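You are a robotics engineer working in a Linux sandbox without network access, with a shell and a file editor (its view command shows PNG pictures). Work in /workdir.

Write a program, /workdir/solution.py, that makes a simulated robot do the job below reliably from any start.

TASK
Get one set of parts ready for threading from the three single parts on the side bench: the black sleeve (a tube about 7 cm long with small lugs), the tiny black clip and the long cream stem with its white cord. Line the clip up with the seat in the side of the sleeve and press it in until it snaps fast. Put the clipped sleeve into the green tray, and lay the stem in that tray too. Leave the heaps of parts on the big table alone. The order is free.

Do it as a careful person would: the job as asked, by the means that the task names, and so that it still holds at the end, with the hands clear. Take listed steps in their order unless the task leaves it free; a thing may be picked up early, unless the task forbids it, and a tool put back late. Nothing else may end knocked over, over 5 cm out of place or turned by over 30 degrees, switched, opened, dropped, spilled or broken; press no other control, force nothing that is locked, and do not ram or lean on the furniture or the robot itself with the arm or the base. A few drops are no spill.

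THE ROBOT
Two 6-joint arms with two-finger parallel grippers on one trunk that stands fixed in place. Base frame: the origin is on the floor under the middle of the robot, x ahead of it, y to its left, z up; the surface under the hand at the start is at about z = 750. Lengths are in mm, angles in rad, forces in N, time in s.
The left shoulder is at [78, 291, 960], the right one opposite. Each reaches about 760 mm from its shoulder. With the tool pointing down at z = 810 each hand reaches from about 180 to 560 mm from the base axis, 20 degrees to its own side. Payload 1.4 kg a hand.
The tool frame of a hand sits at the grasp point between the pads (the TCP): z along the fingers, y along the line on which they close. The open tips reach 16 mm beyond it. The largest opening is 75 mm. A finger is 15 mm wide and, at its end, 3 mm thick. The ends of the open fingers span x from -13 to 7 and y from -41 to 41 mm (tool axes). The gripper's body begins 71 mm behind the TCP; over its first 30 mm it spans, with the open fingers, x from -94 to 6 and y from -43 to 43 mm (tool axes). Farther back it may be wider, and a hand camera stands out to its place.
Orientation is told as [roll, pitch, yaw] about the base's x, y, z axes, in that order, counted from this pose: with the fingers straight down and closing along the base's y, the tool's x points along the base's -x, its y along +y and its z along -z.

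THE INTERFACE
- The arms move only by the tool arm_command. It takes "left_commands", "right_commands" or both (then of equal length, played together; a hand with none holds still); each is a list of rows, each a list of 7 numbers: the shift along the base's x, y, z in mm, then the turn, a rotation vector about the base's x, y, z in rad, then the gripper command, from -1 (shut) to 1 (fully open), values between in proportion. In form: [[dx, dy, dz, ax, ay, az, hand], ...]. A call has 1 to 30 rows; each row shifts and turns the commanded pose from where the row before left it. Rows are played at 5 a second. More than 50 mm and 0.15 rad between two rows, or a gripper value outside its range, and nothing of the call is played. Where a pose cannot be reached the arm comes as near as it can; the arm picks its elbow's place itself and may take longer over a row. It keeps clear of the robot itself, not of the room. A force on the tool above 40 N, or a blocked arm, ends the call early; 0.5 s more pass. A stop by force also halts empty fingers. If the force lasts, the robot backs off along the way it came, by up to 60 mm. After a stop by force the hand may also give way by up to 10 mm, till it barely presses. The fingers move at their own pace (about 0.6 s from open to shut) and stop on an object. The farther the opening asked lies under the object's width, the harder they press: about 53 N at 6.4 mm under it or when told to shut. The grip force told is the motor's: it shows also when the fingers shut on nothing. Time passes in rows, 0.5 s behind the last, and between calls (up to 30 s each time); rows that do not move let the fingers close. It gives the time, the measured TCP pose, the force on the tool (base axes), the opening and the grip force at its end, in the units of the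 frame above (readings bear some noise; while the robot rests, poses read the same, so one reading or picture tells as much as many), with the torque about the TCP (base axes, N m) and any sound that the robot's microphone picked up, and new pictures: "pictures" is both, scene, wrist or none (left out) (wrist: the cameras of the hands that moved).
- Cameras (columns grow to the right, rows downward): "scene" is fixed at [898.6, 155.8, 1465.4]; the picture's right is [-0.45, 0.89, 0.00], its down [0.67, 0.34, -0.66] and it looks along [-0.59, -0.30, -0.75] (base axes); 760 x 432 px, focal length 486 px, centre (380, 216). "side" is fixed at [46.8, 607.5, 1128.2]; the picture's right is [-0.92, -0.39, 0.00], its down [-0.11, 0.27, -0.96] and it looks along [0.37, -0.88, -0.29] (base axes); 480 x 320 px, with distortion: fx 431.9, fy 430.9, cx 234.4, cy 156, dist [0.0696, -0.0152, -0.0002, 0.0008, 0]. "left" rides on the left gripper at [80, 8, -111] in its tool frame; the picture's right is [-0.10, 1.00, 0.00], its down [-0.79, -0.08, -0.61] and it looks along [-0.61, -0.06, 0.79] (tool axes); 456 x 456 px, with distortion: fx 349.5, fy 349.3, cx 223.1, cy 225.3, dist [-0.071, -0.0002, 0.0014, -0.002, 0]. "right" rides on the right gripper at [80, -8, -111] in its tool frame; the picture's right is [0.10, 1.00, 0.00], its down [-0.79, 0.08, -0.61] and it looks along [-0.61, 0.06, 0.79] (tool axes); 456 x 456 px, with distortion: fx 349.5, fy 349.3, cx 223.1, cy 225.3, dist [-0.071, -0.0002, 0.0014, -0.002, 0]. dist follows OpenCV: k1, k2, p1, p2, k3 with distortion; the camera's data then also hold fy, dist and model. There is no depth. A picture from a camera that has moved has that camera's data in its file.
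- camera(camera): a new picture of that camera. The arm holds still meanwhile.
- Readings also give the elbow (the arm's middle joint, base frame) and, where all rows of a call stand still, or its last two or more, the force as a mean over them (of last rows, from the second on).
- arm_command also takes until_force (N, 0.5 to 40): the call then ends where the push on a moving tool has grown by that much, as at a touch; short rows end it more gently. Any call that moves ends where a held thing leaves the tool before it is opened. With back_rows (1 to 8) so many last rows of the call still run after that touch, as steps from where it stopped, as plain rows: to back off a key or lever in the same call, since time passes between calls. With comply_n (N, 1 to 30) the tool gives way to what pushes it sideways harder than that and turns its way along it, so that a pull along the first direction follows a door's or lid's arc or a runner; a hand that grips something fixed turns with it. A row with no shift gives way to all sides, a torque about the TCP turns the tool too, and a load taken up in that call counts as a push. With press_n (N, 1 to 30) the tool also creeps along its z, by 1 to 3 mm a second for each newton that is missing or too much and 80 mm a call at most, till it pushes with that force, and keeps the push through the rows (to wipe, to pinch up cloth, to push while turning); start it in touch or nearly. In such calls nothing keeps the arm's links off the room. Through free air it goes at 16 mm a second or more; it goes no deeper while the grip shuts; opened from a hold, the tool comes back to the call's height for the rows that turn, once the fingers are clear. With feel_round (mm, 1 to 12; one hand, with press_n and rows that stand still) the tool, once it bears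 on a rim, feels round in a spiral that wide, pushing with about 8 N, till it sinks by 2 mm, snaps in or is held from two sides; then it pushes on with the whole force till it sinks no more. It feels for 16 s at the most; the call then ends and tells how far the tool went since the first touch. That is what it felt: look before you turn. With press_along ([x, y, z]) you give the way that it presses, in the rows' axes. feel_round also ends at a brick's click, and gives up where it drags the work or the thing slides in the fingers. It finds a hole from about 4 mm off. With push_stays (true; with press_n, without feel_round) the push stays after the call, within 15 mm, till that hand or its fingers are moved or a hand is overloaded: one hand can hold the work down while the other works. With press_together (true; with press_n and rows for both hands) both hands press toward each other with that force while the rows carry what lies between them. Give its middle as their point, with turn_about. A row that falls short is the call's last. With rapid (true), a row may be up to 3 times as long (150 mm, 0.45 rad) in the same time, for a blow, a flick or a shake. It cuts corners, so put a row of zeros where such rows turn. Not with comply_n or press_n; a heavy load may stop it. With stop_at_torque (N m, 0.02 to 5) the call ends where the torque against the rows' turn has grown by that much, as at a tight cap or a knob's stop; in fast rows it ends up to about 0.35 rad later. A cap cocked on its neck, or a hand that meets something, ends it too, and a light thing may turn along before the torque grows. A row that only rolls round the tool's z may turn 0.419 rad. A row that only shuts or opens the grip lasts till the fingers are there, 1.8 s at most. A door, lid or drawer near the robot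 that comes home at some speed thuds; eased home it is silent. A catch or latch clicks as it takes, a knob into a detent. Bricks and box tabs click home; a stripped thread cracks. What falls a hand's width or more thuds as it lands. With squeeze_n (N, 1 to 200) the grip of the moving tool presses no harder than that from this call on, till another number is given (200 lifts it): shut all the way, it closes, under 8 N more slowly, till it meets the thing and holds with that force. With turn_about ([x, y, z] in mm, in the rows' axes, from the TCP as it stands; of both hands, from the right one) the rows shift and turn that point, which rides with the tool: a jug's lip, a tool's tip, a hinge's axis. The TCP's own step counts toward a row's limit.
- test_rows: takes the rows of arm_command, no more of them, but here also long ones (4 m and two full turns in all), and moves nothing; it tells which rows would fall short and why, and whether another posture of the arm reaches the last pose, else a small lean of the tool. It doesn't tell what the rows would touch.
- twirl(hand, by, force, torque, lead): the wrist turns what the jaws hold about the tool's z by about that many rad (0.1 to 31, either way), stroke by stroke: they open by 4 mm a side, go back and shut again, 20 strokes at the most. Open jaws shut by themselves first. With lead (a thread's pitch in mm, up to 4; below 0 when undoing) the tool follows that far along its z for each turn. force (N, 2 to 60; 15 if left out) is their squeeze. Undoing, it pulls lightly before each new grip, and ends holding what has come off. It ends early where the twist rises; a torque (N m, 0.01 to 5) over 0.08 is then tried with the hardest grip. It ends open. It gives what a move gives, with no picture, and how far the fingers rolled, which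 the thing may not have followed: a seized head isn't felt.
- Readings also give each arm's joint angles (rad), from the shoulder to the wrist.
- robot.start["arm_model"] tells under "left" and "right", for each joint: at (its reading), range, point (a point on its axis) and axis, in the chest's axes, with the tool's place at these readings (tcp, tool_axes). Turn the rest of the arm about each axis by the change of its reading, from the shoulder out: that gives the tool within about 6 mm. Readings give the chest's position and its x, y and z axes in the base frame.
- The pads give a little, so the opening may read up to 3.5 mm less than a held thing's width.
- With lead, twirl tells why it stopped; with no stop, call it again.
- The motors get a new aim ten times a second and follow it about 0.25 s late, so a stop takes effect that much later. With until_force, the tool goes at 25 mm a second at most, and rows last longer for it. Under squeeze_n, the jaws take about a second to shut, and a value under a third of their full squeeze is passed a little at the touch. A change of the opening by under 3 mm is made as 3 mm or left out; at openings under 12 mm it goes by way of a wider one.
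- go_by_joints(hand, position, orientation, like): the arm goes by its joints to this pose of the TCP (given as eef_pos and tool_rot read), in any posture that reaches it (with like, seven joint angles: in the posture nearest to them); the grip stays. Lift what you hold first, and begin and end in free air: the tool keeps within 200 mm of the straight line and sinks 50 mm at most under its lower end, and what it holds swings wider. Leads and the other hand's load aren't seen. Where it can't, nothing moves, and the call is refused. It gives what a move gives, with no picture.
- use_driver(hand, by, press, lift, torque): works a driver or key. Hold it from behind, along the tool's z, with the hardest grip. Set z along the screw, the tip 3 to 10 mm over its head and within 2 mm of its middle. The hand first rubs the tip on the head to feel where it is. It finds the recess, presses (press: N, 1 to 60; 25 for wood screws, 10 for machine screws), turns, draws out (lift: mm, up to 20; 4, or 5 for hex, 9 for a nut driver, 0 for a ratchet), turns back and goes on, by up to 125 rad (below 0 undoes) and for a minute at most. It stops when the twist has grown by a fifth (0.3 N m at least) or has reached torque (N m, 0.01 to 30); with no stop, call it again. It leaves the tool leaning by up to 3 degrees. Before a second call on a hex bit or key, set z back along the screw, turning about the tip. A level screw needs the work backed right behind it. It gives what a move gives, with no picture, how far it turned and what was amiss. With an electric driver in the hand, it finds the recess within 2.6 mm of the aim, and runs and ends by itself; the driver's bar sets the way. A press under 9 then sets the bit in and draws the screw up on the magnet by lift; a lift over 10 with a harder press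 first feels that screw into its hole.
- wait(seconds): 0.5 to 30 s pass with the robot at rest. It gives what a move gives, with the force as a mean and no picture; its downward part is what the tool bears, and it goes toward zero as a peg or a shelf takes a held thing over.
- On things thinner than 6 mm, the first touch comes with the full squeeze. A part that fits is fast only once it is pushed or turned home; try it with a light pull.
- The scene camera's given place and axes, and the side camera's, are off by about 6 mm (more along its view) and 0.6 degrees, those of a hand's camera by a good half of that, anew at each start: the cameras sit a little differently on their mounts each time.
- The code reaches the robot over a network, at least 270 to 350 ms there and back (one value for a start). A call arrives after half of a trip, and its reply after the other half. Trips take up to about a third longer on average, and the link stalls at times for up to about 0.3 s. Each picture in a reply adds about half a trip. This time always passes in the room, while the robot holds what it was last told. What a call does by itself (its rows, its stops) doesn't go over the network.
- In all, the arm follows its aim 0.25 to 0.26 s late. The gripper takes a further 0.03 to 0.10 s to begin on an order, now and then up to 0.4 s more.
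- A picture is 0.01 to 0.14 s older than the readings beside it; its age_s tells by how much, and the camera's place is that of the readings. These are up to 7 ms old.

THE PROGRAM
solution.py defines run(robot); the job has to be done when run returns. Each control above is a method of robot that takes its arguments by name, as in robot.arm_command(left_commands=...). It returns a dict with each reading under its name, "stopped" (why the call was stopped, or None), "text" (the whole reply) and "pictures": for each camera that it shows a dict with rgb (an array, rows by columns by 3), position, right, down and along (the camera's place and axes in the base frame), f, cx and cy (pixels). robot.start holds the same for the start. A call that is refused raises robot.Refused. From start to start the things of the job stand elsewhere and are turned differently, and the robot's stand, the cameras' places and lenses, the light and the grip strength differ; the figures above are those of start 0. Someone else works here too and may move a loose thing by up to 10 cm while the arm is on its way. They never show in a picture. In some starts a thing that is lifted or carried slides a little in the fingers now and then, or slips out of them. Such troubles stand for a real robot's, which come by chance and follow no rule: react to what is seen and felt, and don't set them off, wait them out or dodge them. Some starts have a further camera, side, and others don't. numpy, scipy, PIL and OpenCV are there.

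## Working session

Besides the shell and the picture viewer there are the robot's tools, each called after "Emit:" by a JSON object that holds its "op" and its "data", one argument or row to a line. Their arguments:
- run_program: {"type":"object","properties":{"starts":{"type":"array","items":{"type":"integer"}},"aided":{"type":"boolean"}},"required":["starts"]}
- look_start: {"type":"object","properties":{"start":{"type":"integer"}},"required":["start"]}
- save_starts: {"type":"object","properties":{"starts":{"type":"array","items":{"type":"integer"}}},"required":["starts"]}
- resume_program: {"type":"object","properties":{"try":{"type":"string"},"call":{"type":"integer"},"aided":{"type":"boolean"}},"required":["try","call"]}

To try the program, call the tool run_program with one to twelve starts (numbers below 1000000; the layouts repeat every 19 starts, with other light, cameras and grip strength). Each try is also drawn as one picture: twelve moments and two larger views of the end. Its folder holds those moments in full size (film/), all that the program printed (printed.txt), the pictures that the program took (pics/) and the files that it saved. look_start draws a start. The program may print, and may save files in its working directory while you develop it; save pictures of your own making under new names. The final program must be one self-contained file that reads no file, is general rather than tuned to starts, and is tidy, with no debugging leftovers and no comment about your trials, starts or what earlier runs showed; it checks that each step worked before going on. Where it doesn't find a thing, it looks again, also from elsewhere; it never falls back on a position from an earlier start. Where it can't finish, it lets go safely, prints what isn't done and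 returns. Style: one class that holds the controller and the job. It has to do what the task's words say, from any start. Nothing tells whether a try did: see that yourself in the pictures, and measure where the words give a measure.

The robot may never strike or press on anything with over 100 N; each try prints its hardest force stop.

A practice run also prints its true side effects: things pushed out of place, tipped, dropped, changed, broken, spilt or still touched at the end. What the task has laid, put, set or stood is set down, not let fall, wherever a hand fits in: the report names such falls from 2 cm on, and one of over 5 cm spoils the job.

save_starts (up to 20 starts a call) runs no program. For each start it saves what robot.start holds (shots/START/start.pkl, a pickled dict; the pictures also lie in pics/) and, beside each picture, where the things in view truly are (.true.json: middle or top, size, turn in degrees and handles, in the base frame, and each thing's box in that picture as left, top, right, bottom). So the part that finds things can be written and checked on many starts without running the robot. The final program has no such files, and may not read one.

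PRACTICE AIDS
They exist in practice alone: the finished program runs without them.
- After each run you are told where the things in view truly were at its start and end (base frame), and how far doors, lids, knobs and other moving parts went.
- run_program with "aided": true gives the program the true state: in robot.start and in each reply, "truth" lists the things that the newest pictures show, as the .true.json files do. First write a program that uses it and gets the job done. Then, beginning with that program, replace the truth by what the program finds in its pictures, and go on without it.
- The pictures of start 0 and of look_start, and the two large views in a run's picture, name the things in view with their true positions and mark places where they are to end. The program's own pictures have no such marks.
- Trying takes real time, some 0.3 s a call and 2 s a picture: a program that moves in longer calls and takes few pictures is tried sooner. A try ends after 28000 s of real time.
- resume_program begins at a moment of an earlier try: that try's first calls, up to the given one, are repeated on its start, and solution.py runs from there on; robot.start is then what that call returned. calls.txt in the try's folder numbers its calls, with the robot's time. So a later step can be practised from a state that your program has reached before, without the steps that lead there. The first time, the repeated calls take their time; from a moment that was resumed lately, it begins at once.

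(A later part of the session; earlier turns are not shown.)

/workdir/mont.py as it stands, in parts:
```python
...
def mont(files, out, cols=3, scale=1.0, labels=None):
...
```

```bash
cd /workdir && ls && cat lib0.py
```

```text
a2.py
a3.py
a4.py
a5.py
a6.py
a8.py
a8b.py
a9.py
e1.py
e2.py
e3.py
e4.py
e5.py
e6.py
e7.py
e8.py
e9.py
fit0.py
lib0.py
look0.py
mod0.py
mont.py
pics
runs
shots
solution.py
start0
v
import numpy as np, cv2, pickle, time
from scipy.spatial.transform import Rotation as Rot
R0=np.diag([-1.,1.,-1.])
def rpy2R(r): return Rot.from_euler('xyz',r).as_matrix()@R0
def R2rpy(R): return Rot.from_matrix(R@R0).as_euler('xyz')
class X:
    def __init__(s,robot):
        s.r=robot; s.last=robot.start; s.log=[]
        s.cmd={h:[np.array(s.last[h+'_eef_pos'],float),rpy2R(s.last[h+'_tool_rot'])] for h in('left','right')}
        s.g={'left':1.,'right':1.}
        s.rec('start',s.last)
    def rec(s,tag,o):
        s.last=o
        s.log.append((tag,{k:v for k,v in o.items() if k!='arm_model'},{h:[a.copy() for a in v] for h,v in s.cmd.items()}))
    def save(s):
        pickle.dump(s.log,open('log.pkl','wb'))
    def pose(s,h): return np.array(s.last[h+'_eef_pos'],float),rpy2R(s.last[h+'_tool_rot'])
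    def go(s,h,p=None,R=None,g=None,step=30,rest=0,tag='',pictures='none',**kw):
        p0,Ra=s.cmd[h]
        p=p0 if p is None else np.array(p,float); R=Ra if R is None else R
        if g is not None: s.g[h]=g
        d=p-p0; w=Rot.from_matrix(R@Ra.T).as_rotvec()
        n=max(1,int(np.ceil(max(np.linalg.norm(d)/step,np.linalg.norm(w)/0.13))))
        rows=[[*(d/n),*(w/n),s.g[h]]]*n+[[0]*6+[s.g[h]]]*rest
        rows=[[float(x) for x in r] for r in rows]
        while rows:
            a,rows=rows[:30],rows[30:]
            k=dict(kw)
            if not rows and pictures!='none': k['pictures']=pictures
            o=s.r.arm_command(**{h+'_commands':a},**k)
            if o['stopped']: break
        s.cmd[h]=[p,R]
        s.rec(tag,o)
        q,Q=s.pose(h)
        print(tag,h,'t',o['clock'],'cmd',p.round(1),'err',(q-p).round(1),'rerr',np.degrees(Rot.from_matrix(Q@R.T).as_rotvec()).round(1),'F',o[h+'_force'],'gap',o[h+'_finger_gap'],o[h+'_finger_force'],o['stopped'] or '')
        return o
    def cam(s,c,tag=''):
        o=s.r.camera(camera=c); s.log.append((tag,o,None)); return o
class Arm:
    def __init__(s,m,chest):
        k=[0,1,3,4,5,6]
        s.at=np.array(m['at'])[k]; s.pt=np.array(m['point'])[k]+chest; s.ax=np.array(m['axis'])[k]; s.ax/=np.linalg.norm(s.ax,axis=1)[:,None]
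        s.rng=np.array(m['range'])[k]
        s.p=np.array(m['tcp'])+chest
        u,_,v=np.linalg.svd(np.array(m['tool_axes']).T); s.R=u@v
    def fk(s,q,jac=False):
        R=np.eye(3); t=np.zeros(3); A=[];P=[]
        for i in range(6):
            A.append(R@s.ax[i]); P.append(R@s.pt[i]+t)
            Q=Rot.from_rotvec(s.ax[i]*(q[i]-s.at[i])).as_matrix()
            t=R@(s.pt[i]-Q@s.pt[i])+t; R=R@Q
        p=R@s.p+t
        if not jac: return p,R@s.R
        J=np.array([np.r_[np.cross(a,p-o),a] for a,o in zip(A,P)]).T
        return p,R@s.R,J
    def ik(s,p,R,q):
        q=np.array(q,float)
        for _ in range(30):
            a,B,J=s.fk(q,True)
            e=np.r_[p-a,Rot.from_matrix(R@B.T).as_rotvec()]
            d=np.linalg.solve(J,e); q+=d*min(1,0.3/max(1e-9,abs(d).max()))
            if abs(d).max()<1e-7: break
        return q
def joints(o,h): return np.array(o[h+'_joint angles'])[[0,1,3,4,5,6]]
class View:
    def __init__(s,p):
        s.rgb=p.get('rgb'); s.c=np.array(p['position'],float)
        u,_,v=np.linalg.svd(np.array([p['right'],p['down'],p['along']],float).T); s.R=u@v
        s.K=np.array([[p['f'],0,p['cx']],[0,p.get('fy',p['f']),p['cy']],[0,0,1.]]); s.D=np.array(p.get('dist',[0]*5),float)
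    def proj(s,P):
        Q=(np.atleast_2d(np.array(P,float))-s.c)@s.R
        return cv2.projectPoints(Q,np.zeros(3),np.zeros(3),s.K,s.D)[0][:,0]
    def rays(s,uv):
        n=cv2.undistortPoints(np.array(uv,float).reshape(-1,1,2),s.K,s.D)[:,0]
        return np.c_[n,np.ones(len(n))]@s.R.T
    def plane(s,uv,z):
        r=s.rays(uv); return s.c+r*((z-s.c[2])/r[:,2])[:,None]
class T(X):
    def rel(s,h,d=(0,0,0),w=(0,0,0),g=None,step=30,rest=0,tag='',pictures='none',quiet=False,n=None,**kw):
        if g is not None: s.g[h]=g
        d=np.array(d,float); w=np.array(w,float)
        n=n or max(1,int(np.ceil(max(np.linalg.norm(d)/step,np.linalg.norm(w)/0.13))))
        rows=[[*(d/n),*(w/n),s.g[h]]]*n+[[0]*6+[s.g[h]]]*rest
        rows=[[float(x) for x in r] for r in rows]
        while rows:
            a,rows=rows[:30],rows[30:]
            k=dict(kw)
            if not rows and pictures!='none': k['pictures']=pictures
            o=s.r.arm_command(**{h+'_commands':a},**k)
            if o['stopped']: break
        s.rec(tag,o)
        if not quiet: s.show(h,tag)
        return o
    def show(s,h,tag=''):
        o=s.last
        ex=[l for l in o['text'].split('\n') if not l.startswith(('left_','right_','chest','clock','left joints','right joints'))]
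        print(tag,h[0],o['clock'],o[h+'_eef_pos'],np.degrees(o[h+'_tool_rot']).round(1),'F',o[h+'_force'],'gap',o[h+'_finger_gap'],o[h+'_finger_force'],*ex)
    def to(s,h,p,R=None,tol=1.5,tries=4,tag='',pic=False,**kw):
        R=s.pose(h)[1] if R is None else R
        for i in range(tries):
            a,B=s.pose(h); d=np.array(p)-a; w=Rot.from_matrix(R@B.T).as_rotvec()
            if i and np.linalg.norm(d)<tol and np.linalg.norm(w)<0.02: break
            s.rel(h,d,w,quiet=True,tag=tag,**kw)
        if tag or 'reach' in s.last['text'] or s.last['stopped']: s.show(h,tag)
        if pic: return s.pic(h,tag)
    def pic(s,h,tag):
        o=s.rel(h,quiet=True,tag=tag,pictures='wrist'); p=o['pictures'][h]
        cv2.imwrite(tag+'.png',p['rgb'][...,::-1]); return View(p)
    def snap(s,c,tag):
        p=s.cam(c,tag)['pictures'][c]; cv2.imwrite(tag+'.png',p['rgb'][...,::-1]); return View(p)
    def truth(s,n):
        for t in s.last.get('truth',[]):
            if n in t['name']: return {k:t[k] for k in ('centre','yaw','tilt','foot_top_z')}
```

```bash
cd /workdir && cat fit0.py mod0.py look0.py e6.py mont.py
```

```text
from scipy.ndimage import map_coordinates, gaussian_filter
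def box(x0,x1,y0,y1,z0,z1): return np.array([[x,y,z] for x in(x0,x1) for y in(y0,y1) for z in(z0,z1)],float)
_A=np.linspace(0,2*np.pi,36,endpoint=False)
def tube(x0,x1,r0,r1=None):
    return np.vstack([np.c_[np.full(len(_A),x),r*np.cos(_A),r*np.sin(_A)] for x,r in((x0,r0),(x1,r1 or r0))])
def pix(v,P):
    Q=(P-v.c)@v.R; x=Q[:,0]/Q[:,2]; y=Q[:,1]/Q[:,2]; r=x*x+y*y; k1,k2,p1,p2,k3=v.D
    return np.c_[v.K[0,0]*(x*k+2*p1*x*y+p2*(r+2*x*x))+v.K[0,2],v.K[1,1]*(y*k+p1*(r+2*y*y)+2*p2*x*y)+v.K[1,2]]
def outline(v,parts,hide=(),step=1.5,margin=2.5):
    uv=[pix(v,p) for p in parts]; off=np.cumsum([0]+[len(p) for p in parts])
    hulls=[cv2.convexHull(u.astype(np.float32),returnPoints=False)[:,0] for u in uv]
    def depth(poly,q):
        e=np.roll(poly,-1,0)-poly; n=np.c_[e[:,1],-e[:,0]]/np.maximum(np.hypot(*e.T),1e-9)[:,None]
        return (q@n.T-(n*poly).sum(1)).max(1)
    polys=[u[h] for u,h in zip(uv,hulls)]
    hid=[cv2.convexHull(pix(v,p).astype(np.float32))[:,0].astype(float) for p in hide]
    out=[]
    for k,(poly,h) in enumerate(zip(polys,hulls)):
        e=np.roll(poly,-1,0)-poly; L=np.hypot(*e.T); c=np.r_[0,np.cumsum(L)]
        s=np.arange(step/2,c[-1],step); i=np.searchsorted(c,s)-1; t=(s-c[i])/L[i]
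        q=poly[i]+e[i]*t[:,None]; n=np.c_[e[i,1],-e[i,0]]/L[i][:,None]
        ok=(q>4).all(1)&(q<np.array(v.rgb.shape[1::-1])-5).all(1)
        for j,o in enumerate(polys):
            if j!=k: ok&=(depth(o,q)>0)&(depth(o,q+2*n)>0.5)
        for o in hid: ok&=(depth(o,q)>margin)&(depth(o,q+3*n)>margin)
        out.append(np.c_[off[k]+h[i],off[k]+np.roll(h,-1)[i],t,n,np.full(len(t),k)][ok])
    o=np.vstack(out)
    return o[:,0].astype(int),o[:,1].astype(int),o[:,2:3],o[:,3:5],o[:,5].astype(int)
def warm(v):
    if not hasattr(v,'warm'):
        a=v.rgb.astype(np.float32); v.warm=gaussian_filter(a[...,0]-0.35*a[...,2]+0.2*a[...,1],0.6)
    return v.warm
def edges(v,q,n,reach):
    d=np.arange(-reach-1,reach+1.01,0.5); tn=np.c_[-n[:,1],n[:,0]]
    prof=0
    for a in(-0.7,0,0.7):
        p=q[:,None]+a*tn[:,None]+d[None,:,None]*n[:,None]
        prof=prof+map_coordinates(warm(v),[p[...,1],p[...,0]],order=1,mode='nearest')/3
    g=(prof[:,2:]-prof[:,:-2]); d=d[1:-1]
    sc=g/(prof[:,1:-1]+40)**0.5*np.exp(-0.3*(d/reach)**2)
    i=np.argmax(sc[:,1:-1],1)+1; r=np.arange(len(q))
    a,b,c=g[r,i-1],g[r,i],g[r,i+1]
    sub=np.clip(0.5*(a-c)/np.minimum(a-2*b+c,-1e-6),-1,1)
    return d[i]+0.5*sub,b
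def fit(views,model,x0,sig,reaches=(8,5,3,2,2),prior=None,hide=None,skip=None):
    """model(x,k)->list of convex parts in the frame of view k"""
    x=np.array(x0,float); sig=np.array(sig,float); prior=x.copy() if prior is None else np.array(prior,float)
    free=np.nonzero(sig>0)[0]
    for reach in reaches:
        JJ=[];rr=[];ww=[];info=[]
        for k,v in enumerate(views):
            parts=model(x,k); a,b,t,n,pid=outline(v,parts,hide(x,k) if hide else ())
            P=np.vstack(parts); pts=lambda P: pix(v,P[a]*(1-t)+P[b]*t)
            if skip is not None:
                ok=~skip(k,pts(P),n); a,b,t,n,pid=a[ok],b[ok],t[ok],n[ok],pid[ok]
            if len(a)==0: continue
            q=pts(P); r,g=edges(v,q,n,reach)
            J=[]
            for j in free:
                y=x.copy(); y[j]+=sig[j]*1e-3
                J.append(((pts(np.vstack(model(y,k)))-q)*n).sum(1)*1e3)
            JJ.append(np.array(J).T); rr.append(r); ww.append(np.clip((g-2)/8,0,1)); info.append((q,n,r,g,pid))
        J=np.vstack(JJ); r=np.concatenate(rr); w0=np.concatenate(ww); z=((x-prior)[free]/sig[free]); d=np.zeros(len(free))
        for s in (reach,reach/2,reach/3,max(reach/5,0.5),max(reach/5,0.5)):
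            w=w0/(1+((r-J@d)/s)**2)**2/0.8**2
            H=J.T@(J*w[:,None])+np.eye(len(free)); d=np.linalg.solve(H,J.T@(w*r)-z)
        x[free]+=d*sig[free]
    res=r-J@d
    sd=np.zeros(len(x)); sd[free]=np.sqrt(np.diag(np.linalg.inv(H)))*sig[free]
    return x,sd,float(np.mean((abs(res)<1)*w0)),info
def draw(v,info,s=4,pad=20,gam=0.6):
    q,n,r,g,pid=info
    lo=np.maximum(q.min(0)-pad,0).astype(int); hi=(q.max(0)+pad).astype(int)
    im=(255*(v.rgb[lo[1]:hi[1],lo[0]:hi[0],::-1]/255.)**gam).astype(np.uint8)
    im=cv2.resize(im,None,fx=s,fy=s,interpolation=cv2.INTER_CUBIC)
    for p,e,gg in zip(q,q+n*r[:,None],g):
        cv2.circle(im,tuple(np.round((p-lo+.5)*s-.5).astype(int).tolist()),1,(0,255,0),-1)
        if gg>4: cv2.circle(im,tuple(np.round((e-lo+.5)*s-.5).astype(int).tolist()),1,(0,0,255),-1)
    return im
def posed(parts,x):
    R=Rot.from_euler('xyz',x[3:6]).as_matrix()
    return [p@R.T+x[:3] for p in parts]
np.set_printoptions(linewidth=200,suppress=True,precision=2)
def sleeve(d=(8.4,7.5,-6.65,10.6,15.2,-8.4,8.8,11.1,2.2,0.8,7.7,8.1,-4.0,8.1)):
    r1,r2,x1,xa,xb,xc,rr,ly,lz,lw,r3,rail,s0,s1=d
    P=[tube(-34,x1,r1),tube(x1,xb,r2),tube(xb,34,r2,r3),tube(xa-lw,xa+lw,rr),tube(xb-lw,xb+lw,rr)]
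    P+=[box(x-lw,x+lw,-ly,ly,-lz,lz) for x in(xa,xb,xc)]+[box(s0,s1,-4.2,4.2,0,rail)]
    return P
SLEEVE=sleeve(); CLIP=[box(-6,6,-4,4,-2.5,2.5)]
def fingers(gap,d=(2.76,6.28,6.6,-3.85,1.05,0.06)):
    t0,t1,xn,xf,sl,dg=d; out=[]
    for s in(-1,1):
        g=gap/2+dg
        out.append(np.array([[x,s*(g+t),z] for z,th,xs in((16,t0,(xn,xf)),(-4,t1,(xn,xf-20*sl))) for x in xs for t in(0,th)]))
    return out
def bigfingers(gap):
    return [np.array([[x,s*(gap/2+t),z] for z,th,xs in((-4,6.3,(6.6,-25)),(-60,32,(6.6,-70))) for x in xs for t in(0,th)]) for s in(-1,1)]
def toolview(v,o,h):
    import copy
    p=np.array(o[h+'_eef_pos']); R=rpy2R(o[h+'_tool_rot']); w=copy.copy(v); w.c=R.T@(v.c-p); w.R=R.T@v.R; w.gap=o[h+'_finger_gap']; return w
def dark_center(v,area=(800,1e9),near=None):
    m=(warm(v)<50).astype(np.uint8)
    n,l,s,c=cv2.connectedComponentsWithStats(cv2.morphologyEx(m,cv2.MORPH_CLOSE,np.ones((3,3))))
    k=min(range(1,n),key=lambda k: np.hypot(*(c[k]-near)) if area[0]<s[k,4]<area[1] else 1e9); return c[k]
def tipskip(k,q,n): return q[:,1]>q[:,1].min()+38
def calib(x,h,v):
    w=toolview(v,x.last,h)
    y,sd,sc,info=fit([w],lambda y,k:[p+y for p in fingers(w.gap)],np.zeros(3),[3,3,3],(16,12,8,5,3,2),skip=tipskip)
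    print('finger off',y,sd,sc); return y
def hidden(x,h,off):
    p,R=x.pose(h); g=x.last[h+'_finger_gap']
    return [(f+off)@R.T+p for f in fingers(g)+bigfingers(g)]
def see(x,h,v,parts,y0,sig,off,tag,reaches=(12,8,5,3,2,2),more=()):
    H=hidden(x,h,off)+list(more)
    y,sd,sc,info=fit([v],lambda y,k:posed(parts,y),y0,sig,reaches,hide=lambda y,k:H)
    print(tag,y[:3],np.degrees(y[3:]),sd[:3],np.degrees(sd[3:]),round(sc,2)); cv2.imwrite('fit_'+tag+'.png',draw(v,info[0]))
    return y
def look(x,h,tgt,yaw,pitch,dist,up,tag,n=3):
    R=rpy2R([0,pitch,yaw])
    cam=np.array([80,8 if h=='left' else -8,-111.]); a=np.array([-.61,-.06 if h=='left' else .06,.79]); dn=np.array([-.79,0,-.61])
    v=a-dn*up; v/=np.linalg.norm(v)
    p=np.array(tgt)-R@(cam+v*dist)
    p[2]=max(p[2],770)
    x.to(h,x.pose(h)[0]*[1,1,0]+[0,0,830],tries=1)
    x.to(h,p*[1,1,0]+[0,0,830],R,tries=1)
    x.to(h,p+[0,0,10],R,tries=1)
    x.to(h,p,R,tag=tag,pic=True)
    for k in range(n): x.snap(h,tag+str(k))
def pick(x,h,lift=0):
    v=x.to(h,[335,70,800],rpy2R([0,0,0]),pic=True,tag='a')
    off=calib(x,h,v)
    y=np.array([330,70,752.5,0,0,0]); y[:3]=v.plane([dark_center(v,(100,3000),v.proj(y[:3])[0])],752.5)[0]
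    y=see(x,h,v,CLIP,y,[8,8,0,.0,.0,.1],off,'a')
    R=rpy2R([0,0,y[5]]); tip=off+[1.4,0,16]
    v=x.to(h,y[:3]+[0,0,4]-R@tip,R,g=-0.45,pic=True,tag='b')
    y=see(x,h,v,CLIP,y,[8,8,0,.0,.0,.1],off,'b')
    x.to(h,y[:3]+[0,0,1]-R@tip,R,tag='c',tol=0.7)
    x.rel(h,[0,0,-7],tag='dn')
    z0=x.pose(h)[0][2]
    while x.pose(h)[0][2]<z0+lift-0.3: x.rel(h,[0,0,1.0],quiet=True)
    v=x.pic(h,'d')
    y=see(x,h,v,CLIP,y,[8,8,0,.0,.0,.1],off,'d')
    p,R=x.pose(h); print('tip',p+R@tip,'z0',z0,p[2]); yc=y[:3]
    x.rel(h,g=-1,rest=5,squeeze_n=20,tag='shut'); x.pic(h,'e')
    p,R=x.pose(h); print(x.truth('clip'))
    v=x.to(h,p+[0,0,35],tag='f',pic=True); print(x.truth('clip'))
    w=toolview(v,x.last,h); H=[f+off for f in fingers(w.gap)+bigfingers(w.gap)]
    c=np.r_[R.T@(yc-p),0,0,0]; c[1]=off[1]; print('in hand',c[:3]-off)
    c,sd,sc,info=fit([w],lambda y,k:posed(CLIP,y)+H[:2],c,[3,1,0,0,0,0],(5,3,2),skip=tipskip); print('in hand',c[:3]-off,sd,sc)
    cv2.imwrite('fit_f.png',draw(w,info[0]))
    return off,c[:3]
def over(x,h,off,c,yaw,dx=0,dy=0):
    x.to(h,[320,20,800],rpy2R([0,0,yaw/2]),tries=1)
    v=x.to(h,np.array([294,-32,805])+15*np.array([np.cos(yaw),np.sin(yaw),0]),rpy2R([0,0,yaw]),pic=True,tag='g')
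    y=np.array([294,-32,758.4,0,0,np.radians(-41)])
    y=see(x,h,v,SLEEVE,y,[8,8,3,.05,.05,.1],off,'g',(20,15,10,8,5,3,2,2))
    for i,hh in enumerate((8,3,3,3)):
        Rs=Rot.from_euler('xyz',y[3:]).as_matrix(); seat=y[:3]+Rs@[2+dx,dy,8.1]
        R=rpy2R([0,0,y[5]+np.pi*round((yaw-y[5])/np.pi)])
        v=x.to(h,seat+[0,0,hh+2.5]-R@c,R,pic=True,tag=f'h{i}',tol=0.6)
        y=see(x,h,v,SLEEVE,y,[8,8,3,.05,.05,.1],off,f'h{i}',(6,4,3,2,2))
        p,R=x.pose(h); Rs=Rot.from_euler('xyz',y[3:]).as_matrix(); print('clip in sleeve',Rs.T@(p+R@c-y[:3]),x.truth('clip'))
    return y
def run(robot):
    x=T(robot); h='right'
    x.to('left',[250,420,980],rpy2R([0,0,0]),tries=1)
    off,c=pick(x,h,1.5)
    y=over(x,h,off,c,np.radians(141))
    for i in range(8):
        x.rel(h,[0,0,-5],tag='dn',pictures='wrist'); print('   ',x.truth('clip'),x.truth('sleeve'))
    x.pic(h,'i')
    x.rel(h,g=-0.6,rest=3,tag='open')
    x.to(h,x.pose(h)[0]+[0,0,30],pic=True,tag='j');print('   ',x.truth('clip'),x.truth('sleeve'))
    x.save()
import cv2, numpy as np, sys
def mont(files, out, cols=3, scale=1.0, labels=None):
    ims=[cv2.imread(f) if isinstance(f,str) else f for f in files]
    ims=[cv2.resize(i,None,fx=scale,fy=scale,interpolation=cv2.INTER_CUBIC if scale>1 else cv2.INTER_AREA) for i in ims]
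    h=max(i.shape[0] for i in ims); w=max(i.shape[1] for i in ims)
    rows=(len(ims)+cols-1)//cols
    M=np.zeros((rows*h,cols*w,3),np.uint8)
    for k,i in enumerate(ims):
        i=i.copy()
        if labels: cv2.putText(i,str(labels[k]),(3,14),0,0.5,(0,255,255),1)
        M[(k//cols)*h:(k//cols)*h+i.shape[0],(k%cols)*w:(k%cols)*w+i.shape[1]]=i
    cv2.imwrite(out,M)
def crop(f,cx,cy,w,h,s=6,gam=0.5):
    i=cv2.imread(f) if isinstance(f,str) else f
    i=cv2.copyMakeBorder(i,300,300,300,300,cv2.BORDER_CONSTANT)
    cx=int(round(cx))+300;cy=int(round(cy))+300
    c=i[cy-h//2:cy+h//2,cx-w//2:cx+w//2]
    c=(255*(c/255.)**gam).astype(np.uint8)
    return cv2.resize(c,None,fx=s,fy=s,interpolation=cv2.INTER_CUBIC)
```

View /workdir/start0/pics/000_scene.png

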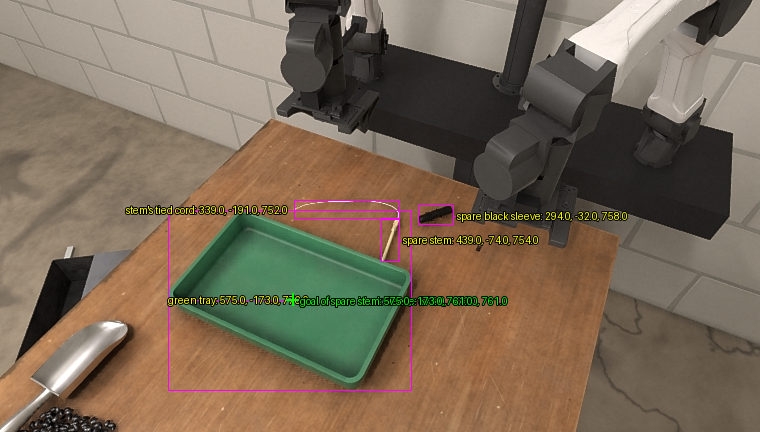

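```bash
cd /workdir && cat e7.py e9.py && ls runs runs/009* && cat runs/009*/printed.txt | head -80 && python3 -c "
from mont import *
mont([f'shots/{i}/pics/000_scene.png' for i in range(19)],'v/scenes.png',4,0.62,list(range(19)))"; ls shots/0/pics
```

```text
def run(robot):
    x=T(robot); h='right'
    off=np.array([-2.07,-3.89,1.75]); tip=off+[1.4,0,16]
    v=x.to(h,[298,-30,800],rpy2R([0,0,np.radians(139)]),g=-1,pic=True,tag='a')
    y=np.array([295,-29,758.0,0,0,np.radians(-41)])
    for i,hh in enumerate((8,4,4)):
        y=see(x,h,v,SLEEVE,y,[8,8,0,.03,.03,.1],off,'g',(15,10,8,5,3,2,2))
        Rs=Rot.from_euler('xyz',y[3:]).as_matrix(); top=y[:3]+Rs@[2,0,12]
        p,R=x.pose(h); print('tip in sleeve',Rs.T@(p+R@tip-y[:3]))
        v=x.to(h,top+[0,0,hh]-R@tip,R,pic=True,tag=f'h{i}',tol=0.7)
    for i in range(13):
        x.rel(h,[0,0,-5],tag='dn',pictures='wrist'); print('   ',x.truth('clip'),x.truth('sleeve')['centre'])
    x.save()
def run(robot):
    x=X(robot); h='right'
    import io,contextlib
    def jgo(A,seq,tag):
        rows=[]; p0,R0_=x.cmd[h]
        for s in seq:
            p,Q=A.fk(s); rows.append([*(p-p0),*Rot.from_matrix(Q@R0_.T).as_rotvec(),-0.89]); p0,R0_=p,Q
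        o=robot.arm_command(right_commands=[[float(a) for a in r] for r in rows]); x.cmd[h]=[p0,R0_]; x.rec(tag,o)
    with contextlib.redirect_stdout(io.StringIO()):
        x.go('left',[250,420,980])
        P=np.array([330,-10,810.]); R=rpy2R([0,0,0.7])
        x.go(h,P,R,rest=2,g=-0.89)
        rg=np.random.RandomState(0)
        A=Arm(robot.start['arm_model'][h],np.array(robot.start['chest position']))
        q0=A.ik(P,R,joints(x.last,h)); qc=q0
        for i in range(80):
            q=q0+rg.uniform(-1,1,6)*[.012,.025,.03,.02,.02,.02]
            jgo(A,np.linspace(qc,q,9)[1:],'rand'); qc=q
        for j in (1,2,3):
            jgo(A,np.linspace(qc,q0,9)[1:],'back'); qc=q0
            for k in list(range(1,11))+list(range(9,-11,-1))+list(range(-9,1)):
                q=q0.copy(); q[j]+=k*0.004
                jgo(A,np.linspace(qc,q,3)[1:],f'j{j}'); qc=q
    x.save()
runs:
002_start0
003_start0
004_start0
005_start0
006_start0
007_start0
008_start0
009_start0
010_start0
011_start0
012_start0
013_start0
013_start3
014_start0
014_start3
015_start0
015_start3

runs/009_start0:
a.png
b.png
calls.txt
d.png
e.png
f.png
film
film.png
fit_a.png
fit_b.png
fit_d.png
fit_f.png
fit_g.png
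fit_h0.png
fit_h1.png
fit_h2.png
fit_h3.png
g.png
h0.png
h1.png
h2.png
h3.png
i.png
j.png
log.pkl
pics
printed.txt
solution.py
a r 7.2 [335.0, 70.8, 801.1] [ 0.1 -0.3 -0.1] F [-6.1, -7.6, 0.5] gap 75.0 0.1
finger off [-2.07 -3.89  1.75] [0.09 0.05 0.22] 0.907216489315033
a [330.42  65.68 752.5 ] [ 0.    0.   -0.49] [0.13 0.11 0.  ] [0.   0.   1.69] 0.71
b r 12.8 [328.2, 67.6, 773.0] [-0.5  0.3 -0.4] F [-4.4, -5.1, 0.3] gap 20.2 0.0
b [329.86  66.86 752.5 ] [ 0.    0.   -2.13] [0.16 0.1  0.  ] [0.   0.   1.41] 0.5
c r 15.2 [329.2, 70.8, 771.6] [-0.2  0.1 -0.4] F [-3.6, -6.1, 1.0] gap 20.2 0.1
dn r 16.3 [329.1, 71.4, 767.6] [-0.3  0.2 -0.4] F [-0.6, -2.2, 2.3] gap 20.2 0.4
d [329.69  66.94 752.5 ] [ 0.    0.   -0.78] [0.13 0.12 0.  ] [0.   0.   1.86] 0.4
tip [330.41  68.74 751.36] z0 767.6 769.1
shut r 27.2 [329.8, 72.5, 768.6] [-0.2  0.1 -0.7] F [-1.1, -1.5, 0.8] gap 6.3 42.4
{'centre': [330.0, 72.0, 753.0], 'yaw': -178.0, 'tilt': 0, 'foot_top_z': [750.0, 755.0]}
f r 33.1 [328.5, 71.5, 804.3] [-0.2  0.2 -0.7] F [-3.8, -5.9, 0.0] gap 6.3 42.7
{'centre': [329.0, 71.0, 788.0], 'yaw': -178.0, 'tilt': 0, 'foot_top_z': [786.0, 791.0]}
in hand [ 2.08  0.   14.37]
in hand [ 2.2  -0.42 14.37] [0.15 0.38 0.   0.   0.   0.  ] 0.7654133439064026
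g r 43.5 [283.1, -21.1, 806.7] [ -0.4   0.  141.3] F [-0.1, -1.0, -0.9] gap 6.3 42.6
g [294.19 -32.78 755.86] [ -1.16  -1.66 -41.53] [0.14 0.08 0.46] [1.04 0.72 0.14] 0.85
h0 r 49.4 [291.8, -39.1, 788.4] [  0.5   0.2 138.4] F [-0.1, 0.4, 0.2] gap 6.3 42.2
h0 [295.38 -32.86 755.1 ] [ -0.75  -1.59 -41.43] [0.17 0.17 0.48] [1.03 0.64 0.22] 0.87
clip in sleeve [ 2.11 -3.1  17.05] {'centre': [291.0, -35.0, 773.0], 'yaw': -39.0, 'tilt': 1, 'foot_top_z': [770.0, 776.0]}
h1 r 55.0 [293.5, -37.0, 784.2] [  0.    0.  138.7] F [-1.9, -2.0, 0.9] gap 6.3 42.5
h1 [295.82 -32.93 755.06] [ -0.83  -1.4  -41.69] [0.18 0.17 0.47] [1.09 0.62 0.24] 0.89
clip in sleeve [ 1.39 -0.46 12.98] {'centre': [292.0, -32.0, 769.0], 'yaw': -39.0, 'tilt': 1, 'foot_top_z': [766.0, 772.0]}
h2 r 60.7 [295.4, -36.5, 784.9] [ -0.2   0.  138.2] F [-0.1, 0.1, -0.3] gap 6.3 42.4
h2 [294.37 -31.47 755.61] [ -0.22  -1.57 -40.29] [0.21 0.2  0.51] [1.26 0.6  0.35] 0.85
clip in sleeve [ 4.64  1.13 13.07] {'centre': [294.0, -32.0, 770.0], 'yaw': -39.0, 'tilt': 1, 'foot_top_z': [767.0, 772.0]}
h3 r 66.7 [291.8, -36.9, 784.1] [  0.3   0.1 140. ] F [1.2, -0.5, -1.9] gap 6.3 41.9
h3 [290.63 -32.22 755.43] [ -0.61  -1.54 -42.07] [0.2  0.17 0.48] [1.22 0.6  0.3 ] 0.85
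clip in sleeve [ 4.35  1.41 12.43] {'centre': [292.0, -34.0, 769.0], 'yaw': -38.0, 'tilt': 1, 'foot_top_z': [766.0, 771.0]}
dn r 69.1 [292.6, -35.2, 783.8] [ -0.1   0.1 140.2] F [-1.3, -1.2, 0.9] gap 6.3 42.5
    {'centre': [292.0, -32.0, 769.0], 'yaw': -37.0, 'tilt': 1, 'foot_top_z': [766.0, 771.0]} {'centre': [291.0, -31.0, 758.0], 'yaw': -39.0, 'tilt': 0, 'foot_top_z': [750.0, 767.0]}
dn r 70.3 [293.5, -34.0, 783.6] [ -0.5   0.  140.2] F [-0.7, -1.5, 3.0] gap 6.3 42.6
    {'centre': [293.0, -30.0, 769.0], 'yaw': -37.0, 'tilt': 2, 'foot_top_z': [766.0, 771.0]} {'centre': [292.0, -29.0, 758.0], 'yaw': -39.0, 'tilt': 0, 'foot_top_z': [750.0, 767.0]}
dn r 71.6 [293.4, -33.9, 783.3] [ -0.5   0.1 140.2] F [0.2, -0.3, 6.6] gap 6.3 42.2
    {'centre': [293.0, -30.0, 769.0], 'yaw': -37.0, 'tilt': 2, 'foot_top_z': [766.0, 771.0]} {'centre': [292.0, -29.0, 758.0], 'yaw': -39.0, 'tilt': 0, 'foot_top_z': [750.0, 767.0]}
dn r 72.8 [293.6, -33.8, 782.9] [ -0.5   0.1 140.2] F [-1.6, -2.2, 9.7] gap 6.3 42.2
    {'centre': [293.0, -30.0, 769.0], 'yaw': -37.0, 'tilt': 2, 'foot_top_z': [766.0, 771.0]} {'centre': [292.0, -29.0, 758.0], 'yaw': -39.0, 'tilt': 0, 'foot_top_z': [750.0, 767.0]}
dn r 74.2 [293.6, -33.6, 782.6] [ -0.6   0.3 140. ] F [-2.7, -3.4, 12.2] gap 6.3 42.7
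    {'centre': [293.0, -30.0, 768.0], 'yaw': -38.0, 'tilt': 2, 'foot_top_z': [766.0, 771.0]} {'centre': [292.0, -29.0, 758.0], 'yaw': -39.0, 'tilt': 0, 'foot_top_z': [750.0, 767.0]}
dn r 75.5 [294.3, -33.9, 782.3] [ -0.6   0.5 139.9] F [-3.5, -3.0, 15.7] gap 6.3 42.2
    {'centre': [294.0, -30.0, 768.0], 'yaw': -38.0, 'tilt': 2, 'foot_top_z': [766.0, 771.0]} {'centre': [292.0, -29.0, 758.0], 'yaw': -39.0, 'tilt': 0, 'foot_top_z': [750.0, 767.0]}
dn r 76.8 [294.5, -34.0, 782.0] [ -0.7   1.2 140. ] F [-4.6, -4.1, 19.1] gap 6.3 43.0
    {'centre': [294.0, -30.0, 768.0], 'yaw': -37.0, 'tilt': 2, 'foot_top_z': [766.0, 771.0]} {'centre': [292.0, -29.0, 758.0], 'yaw': -39.0, 'tilt': 0, 'foot_top_z': [750.0, 767.0]}
dn r 78.0 [294.8, -33.9, 781.6] [ -0.7   1.3 140. ] F [-5.0, -2.7, 21.2] gap 6.3 42.7
    {'centre': [294.0, -30.0, 768.0], 'yaw': -37.0, 'tilt': 2, 'foot_top_z': [766.0, 771.0]} {'centre': [292.0, -29.0, 758.0], 'yaw': -39.0, 'tilt': 0, 'foot_top_z': [750.0, 767.0]}
open r 81.4 [298.0, -30.4, 781.8] [ -1.6   1.5 140.1] F [-3.7, -1.7, 20.6] gap 15.6 0.7
j r 85.9 [298.8, -27.6, 814.7] [ -2.1   1.1 140.1] F [-0.2, -1.0, -0.9] gap 15.3 0.0
    {'centre': [294.0, -30.0, 768.0], 'yaw': -38.0, 'tilt': 0, 'foot_top_z': [765.0, 770.0]} {'centre': [293.0, -29.0, 758.0], 'yaw': -39.0, 'tilt': 0, 'foot_top_z': [750.0, 767.0]}
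000_left.json
000_left.png
000_left.true.json
000_right.json
000_right.png
000_right.true.json
000_scene.json
000_scene.png
000_scene.true.json
000_side.json
000_side.png
000_side.true.json
```

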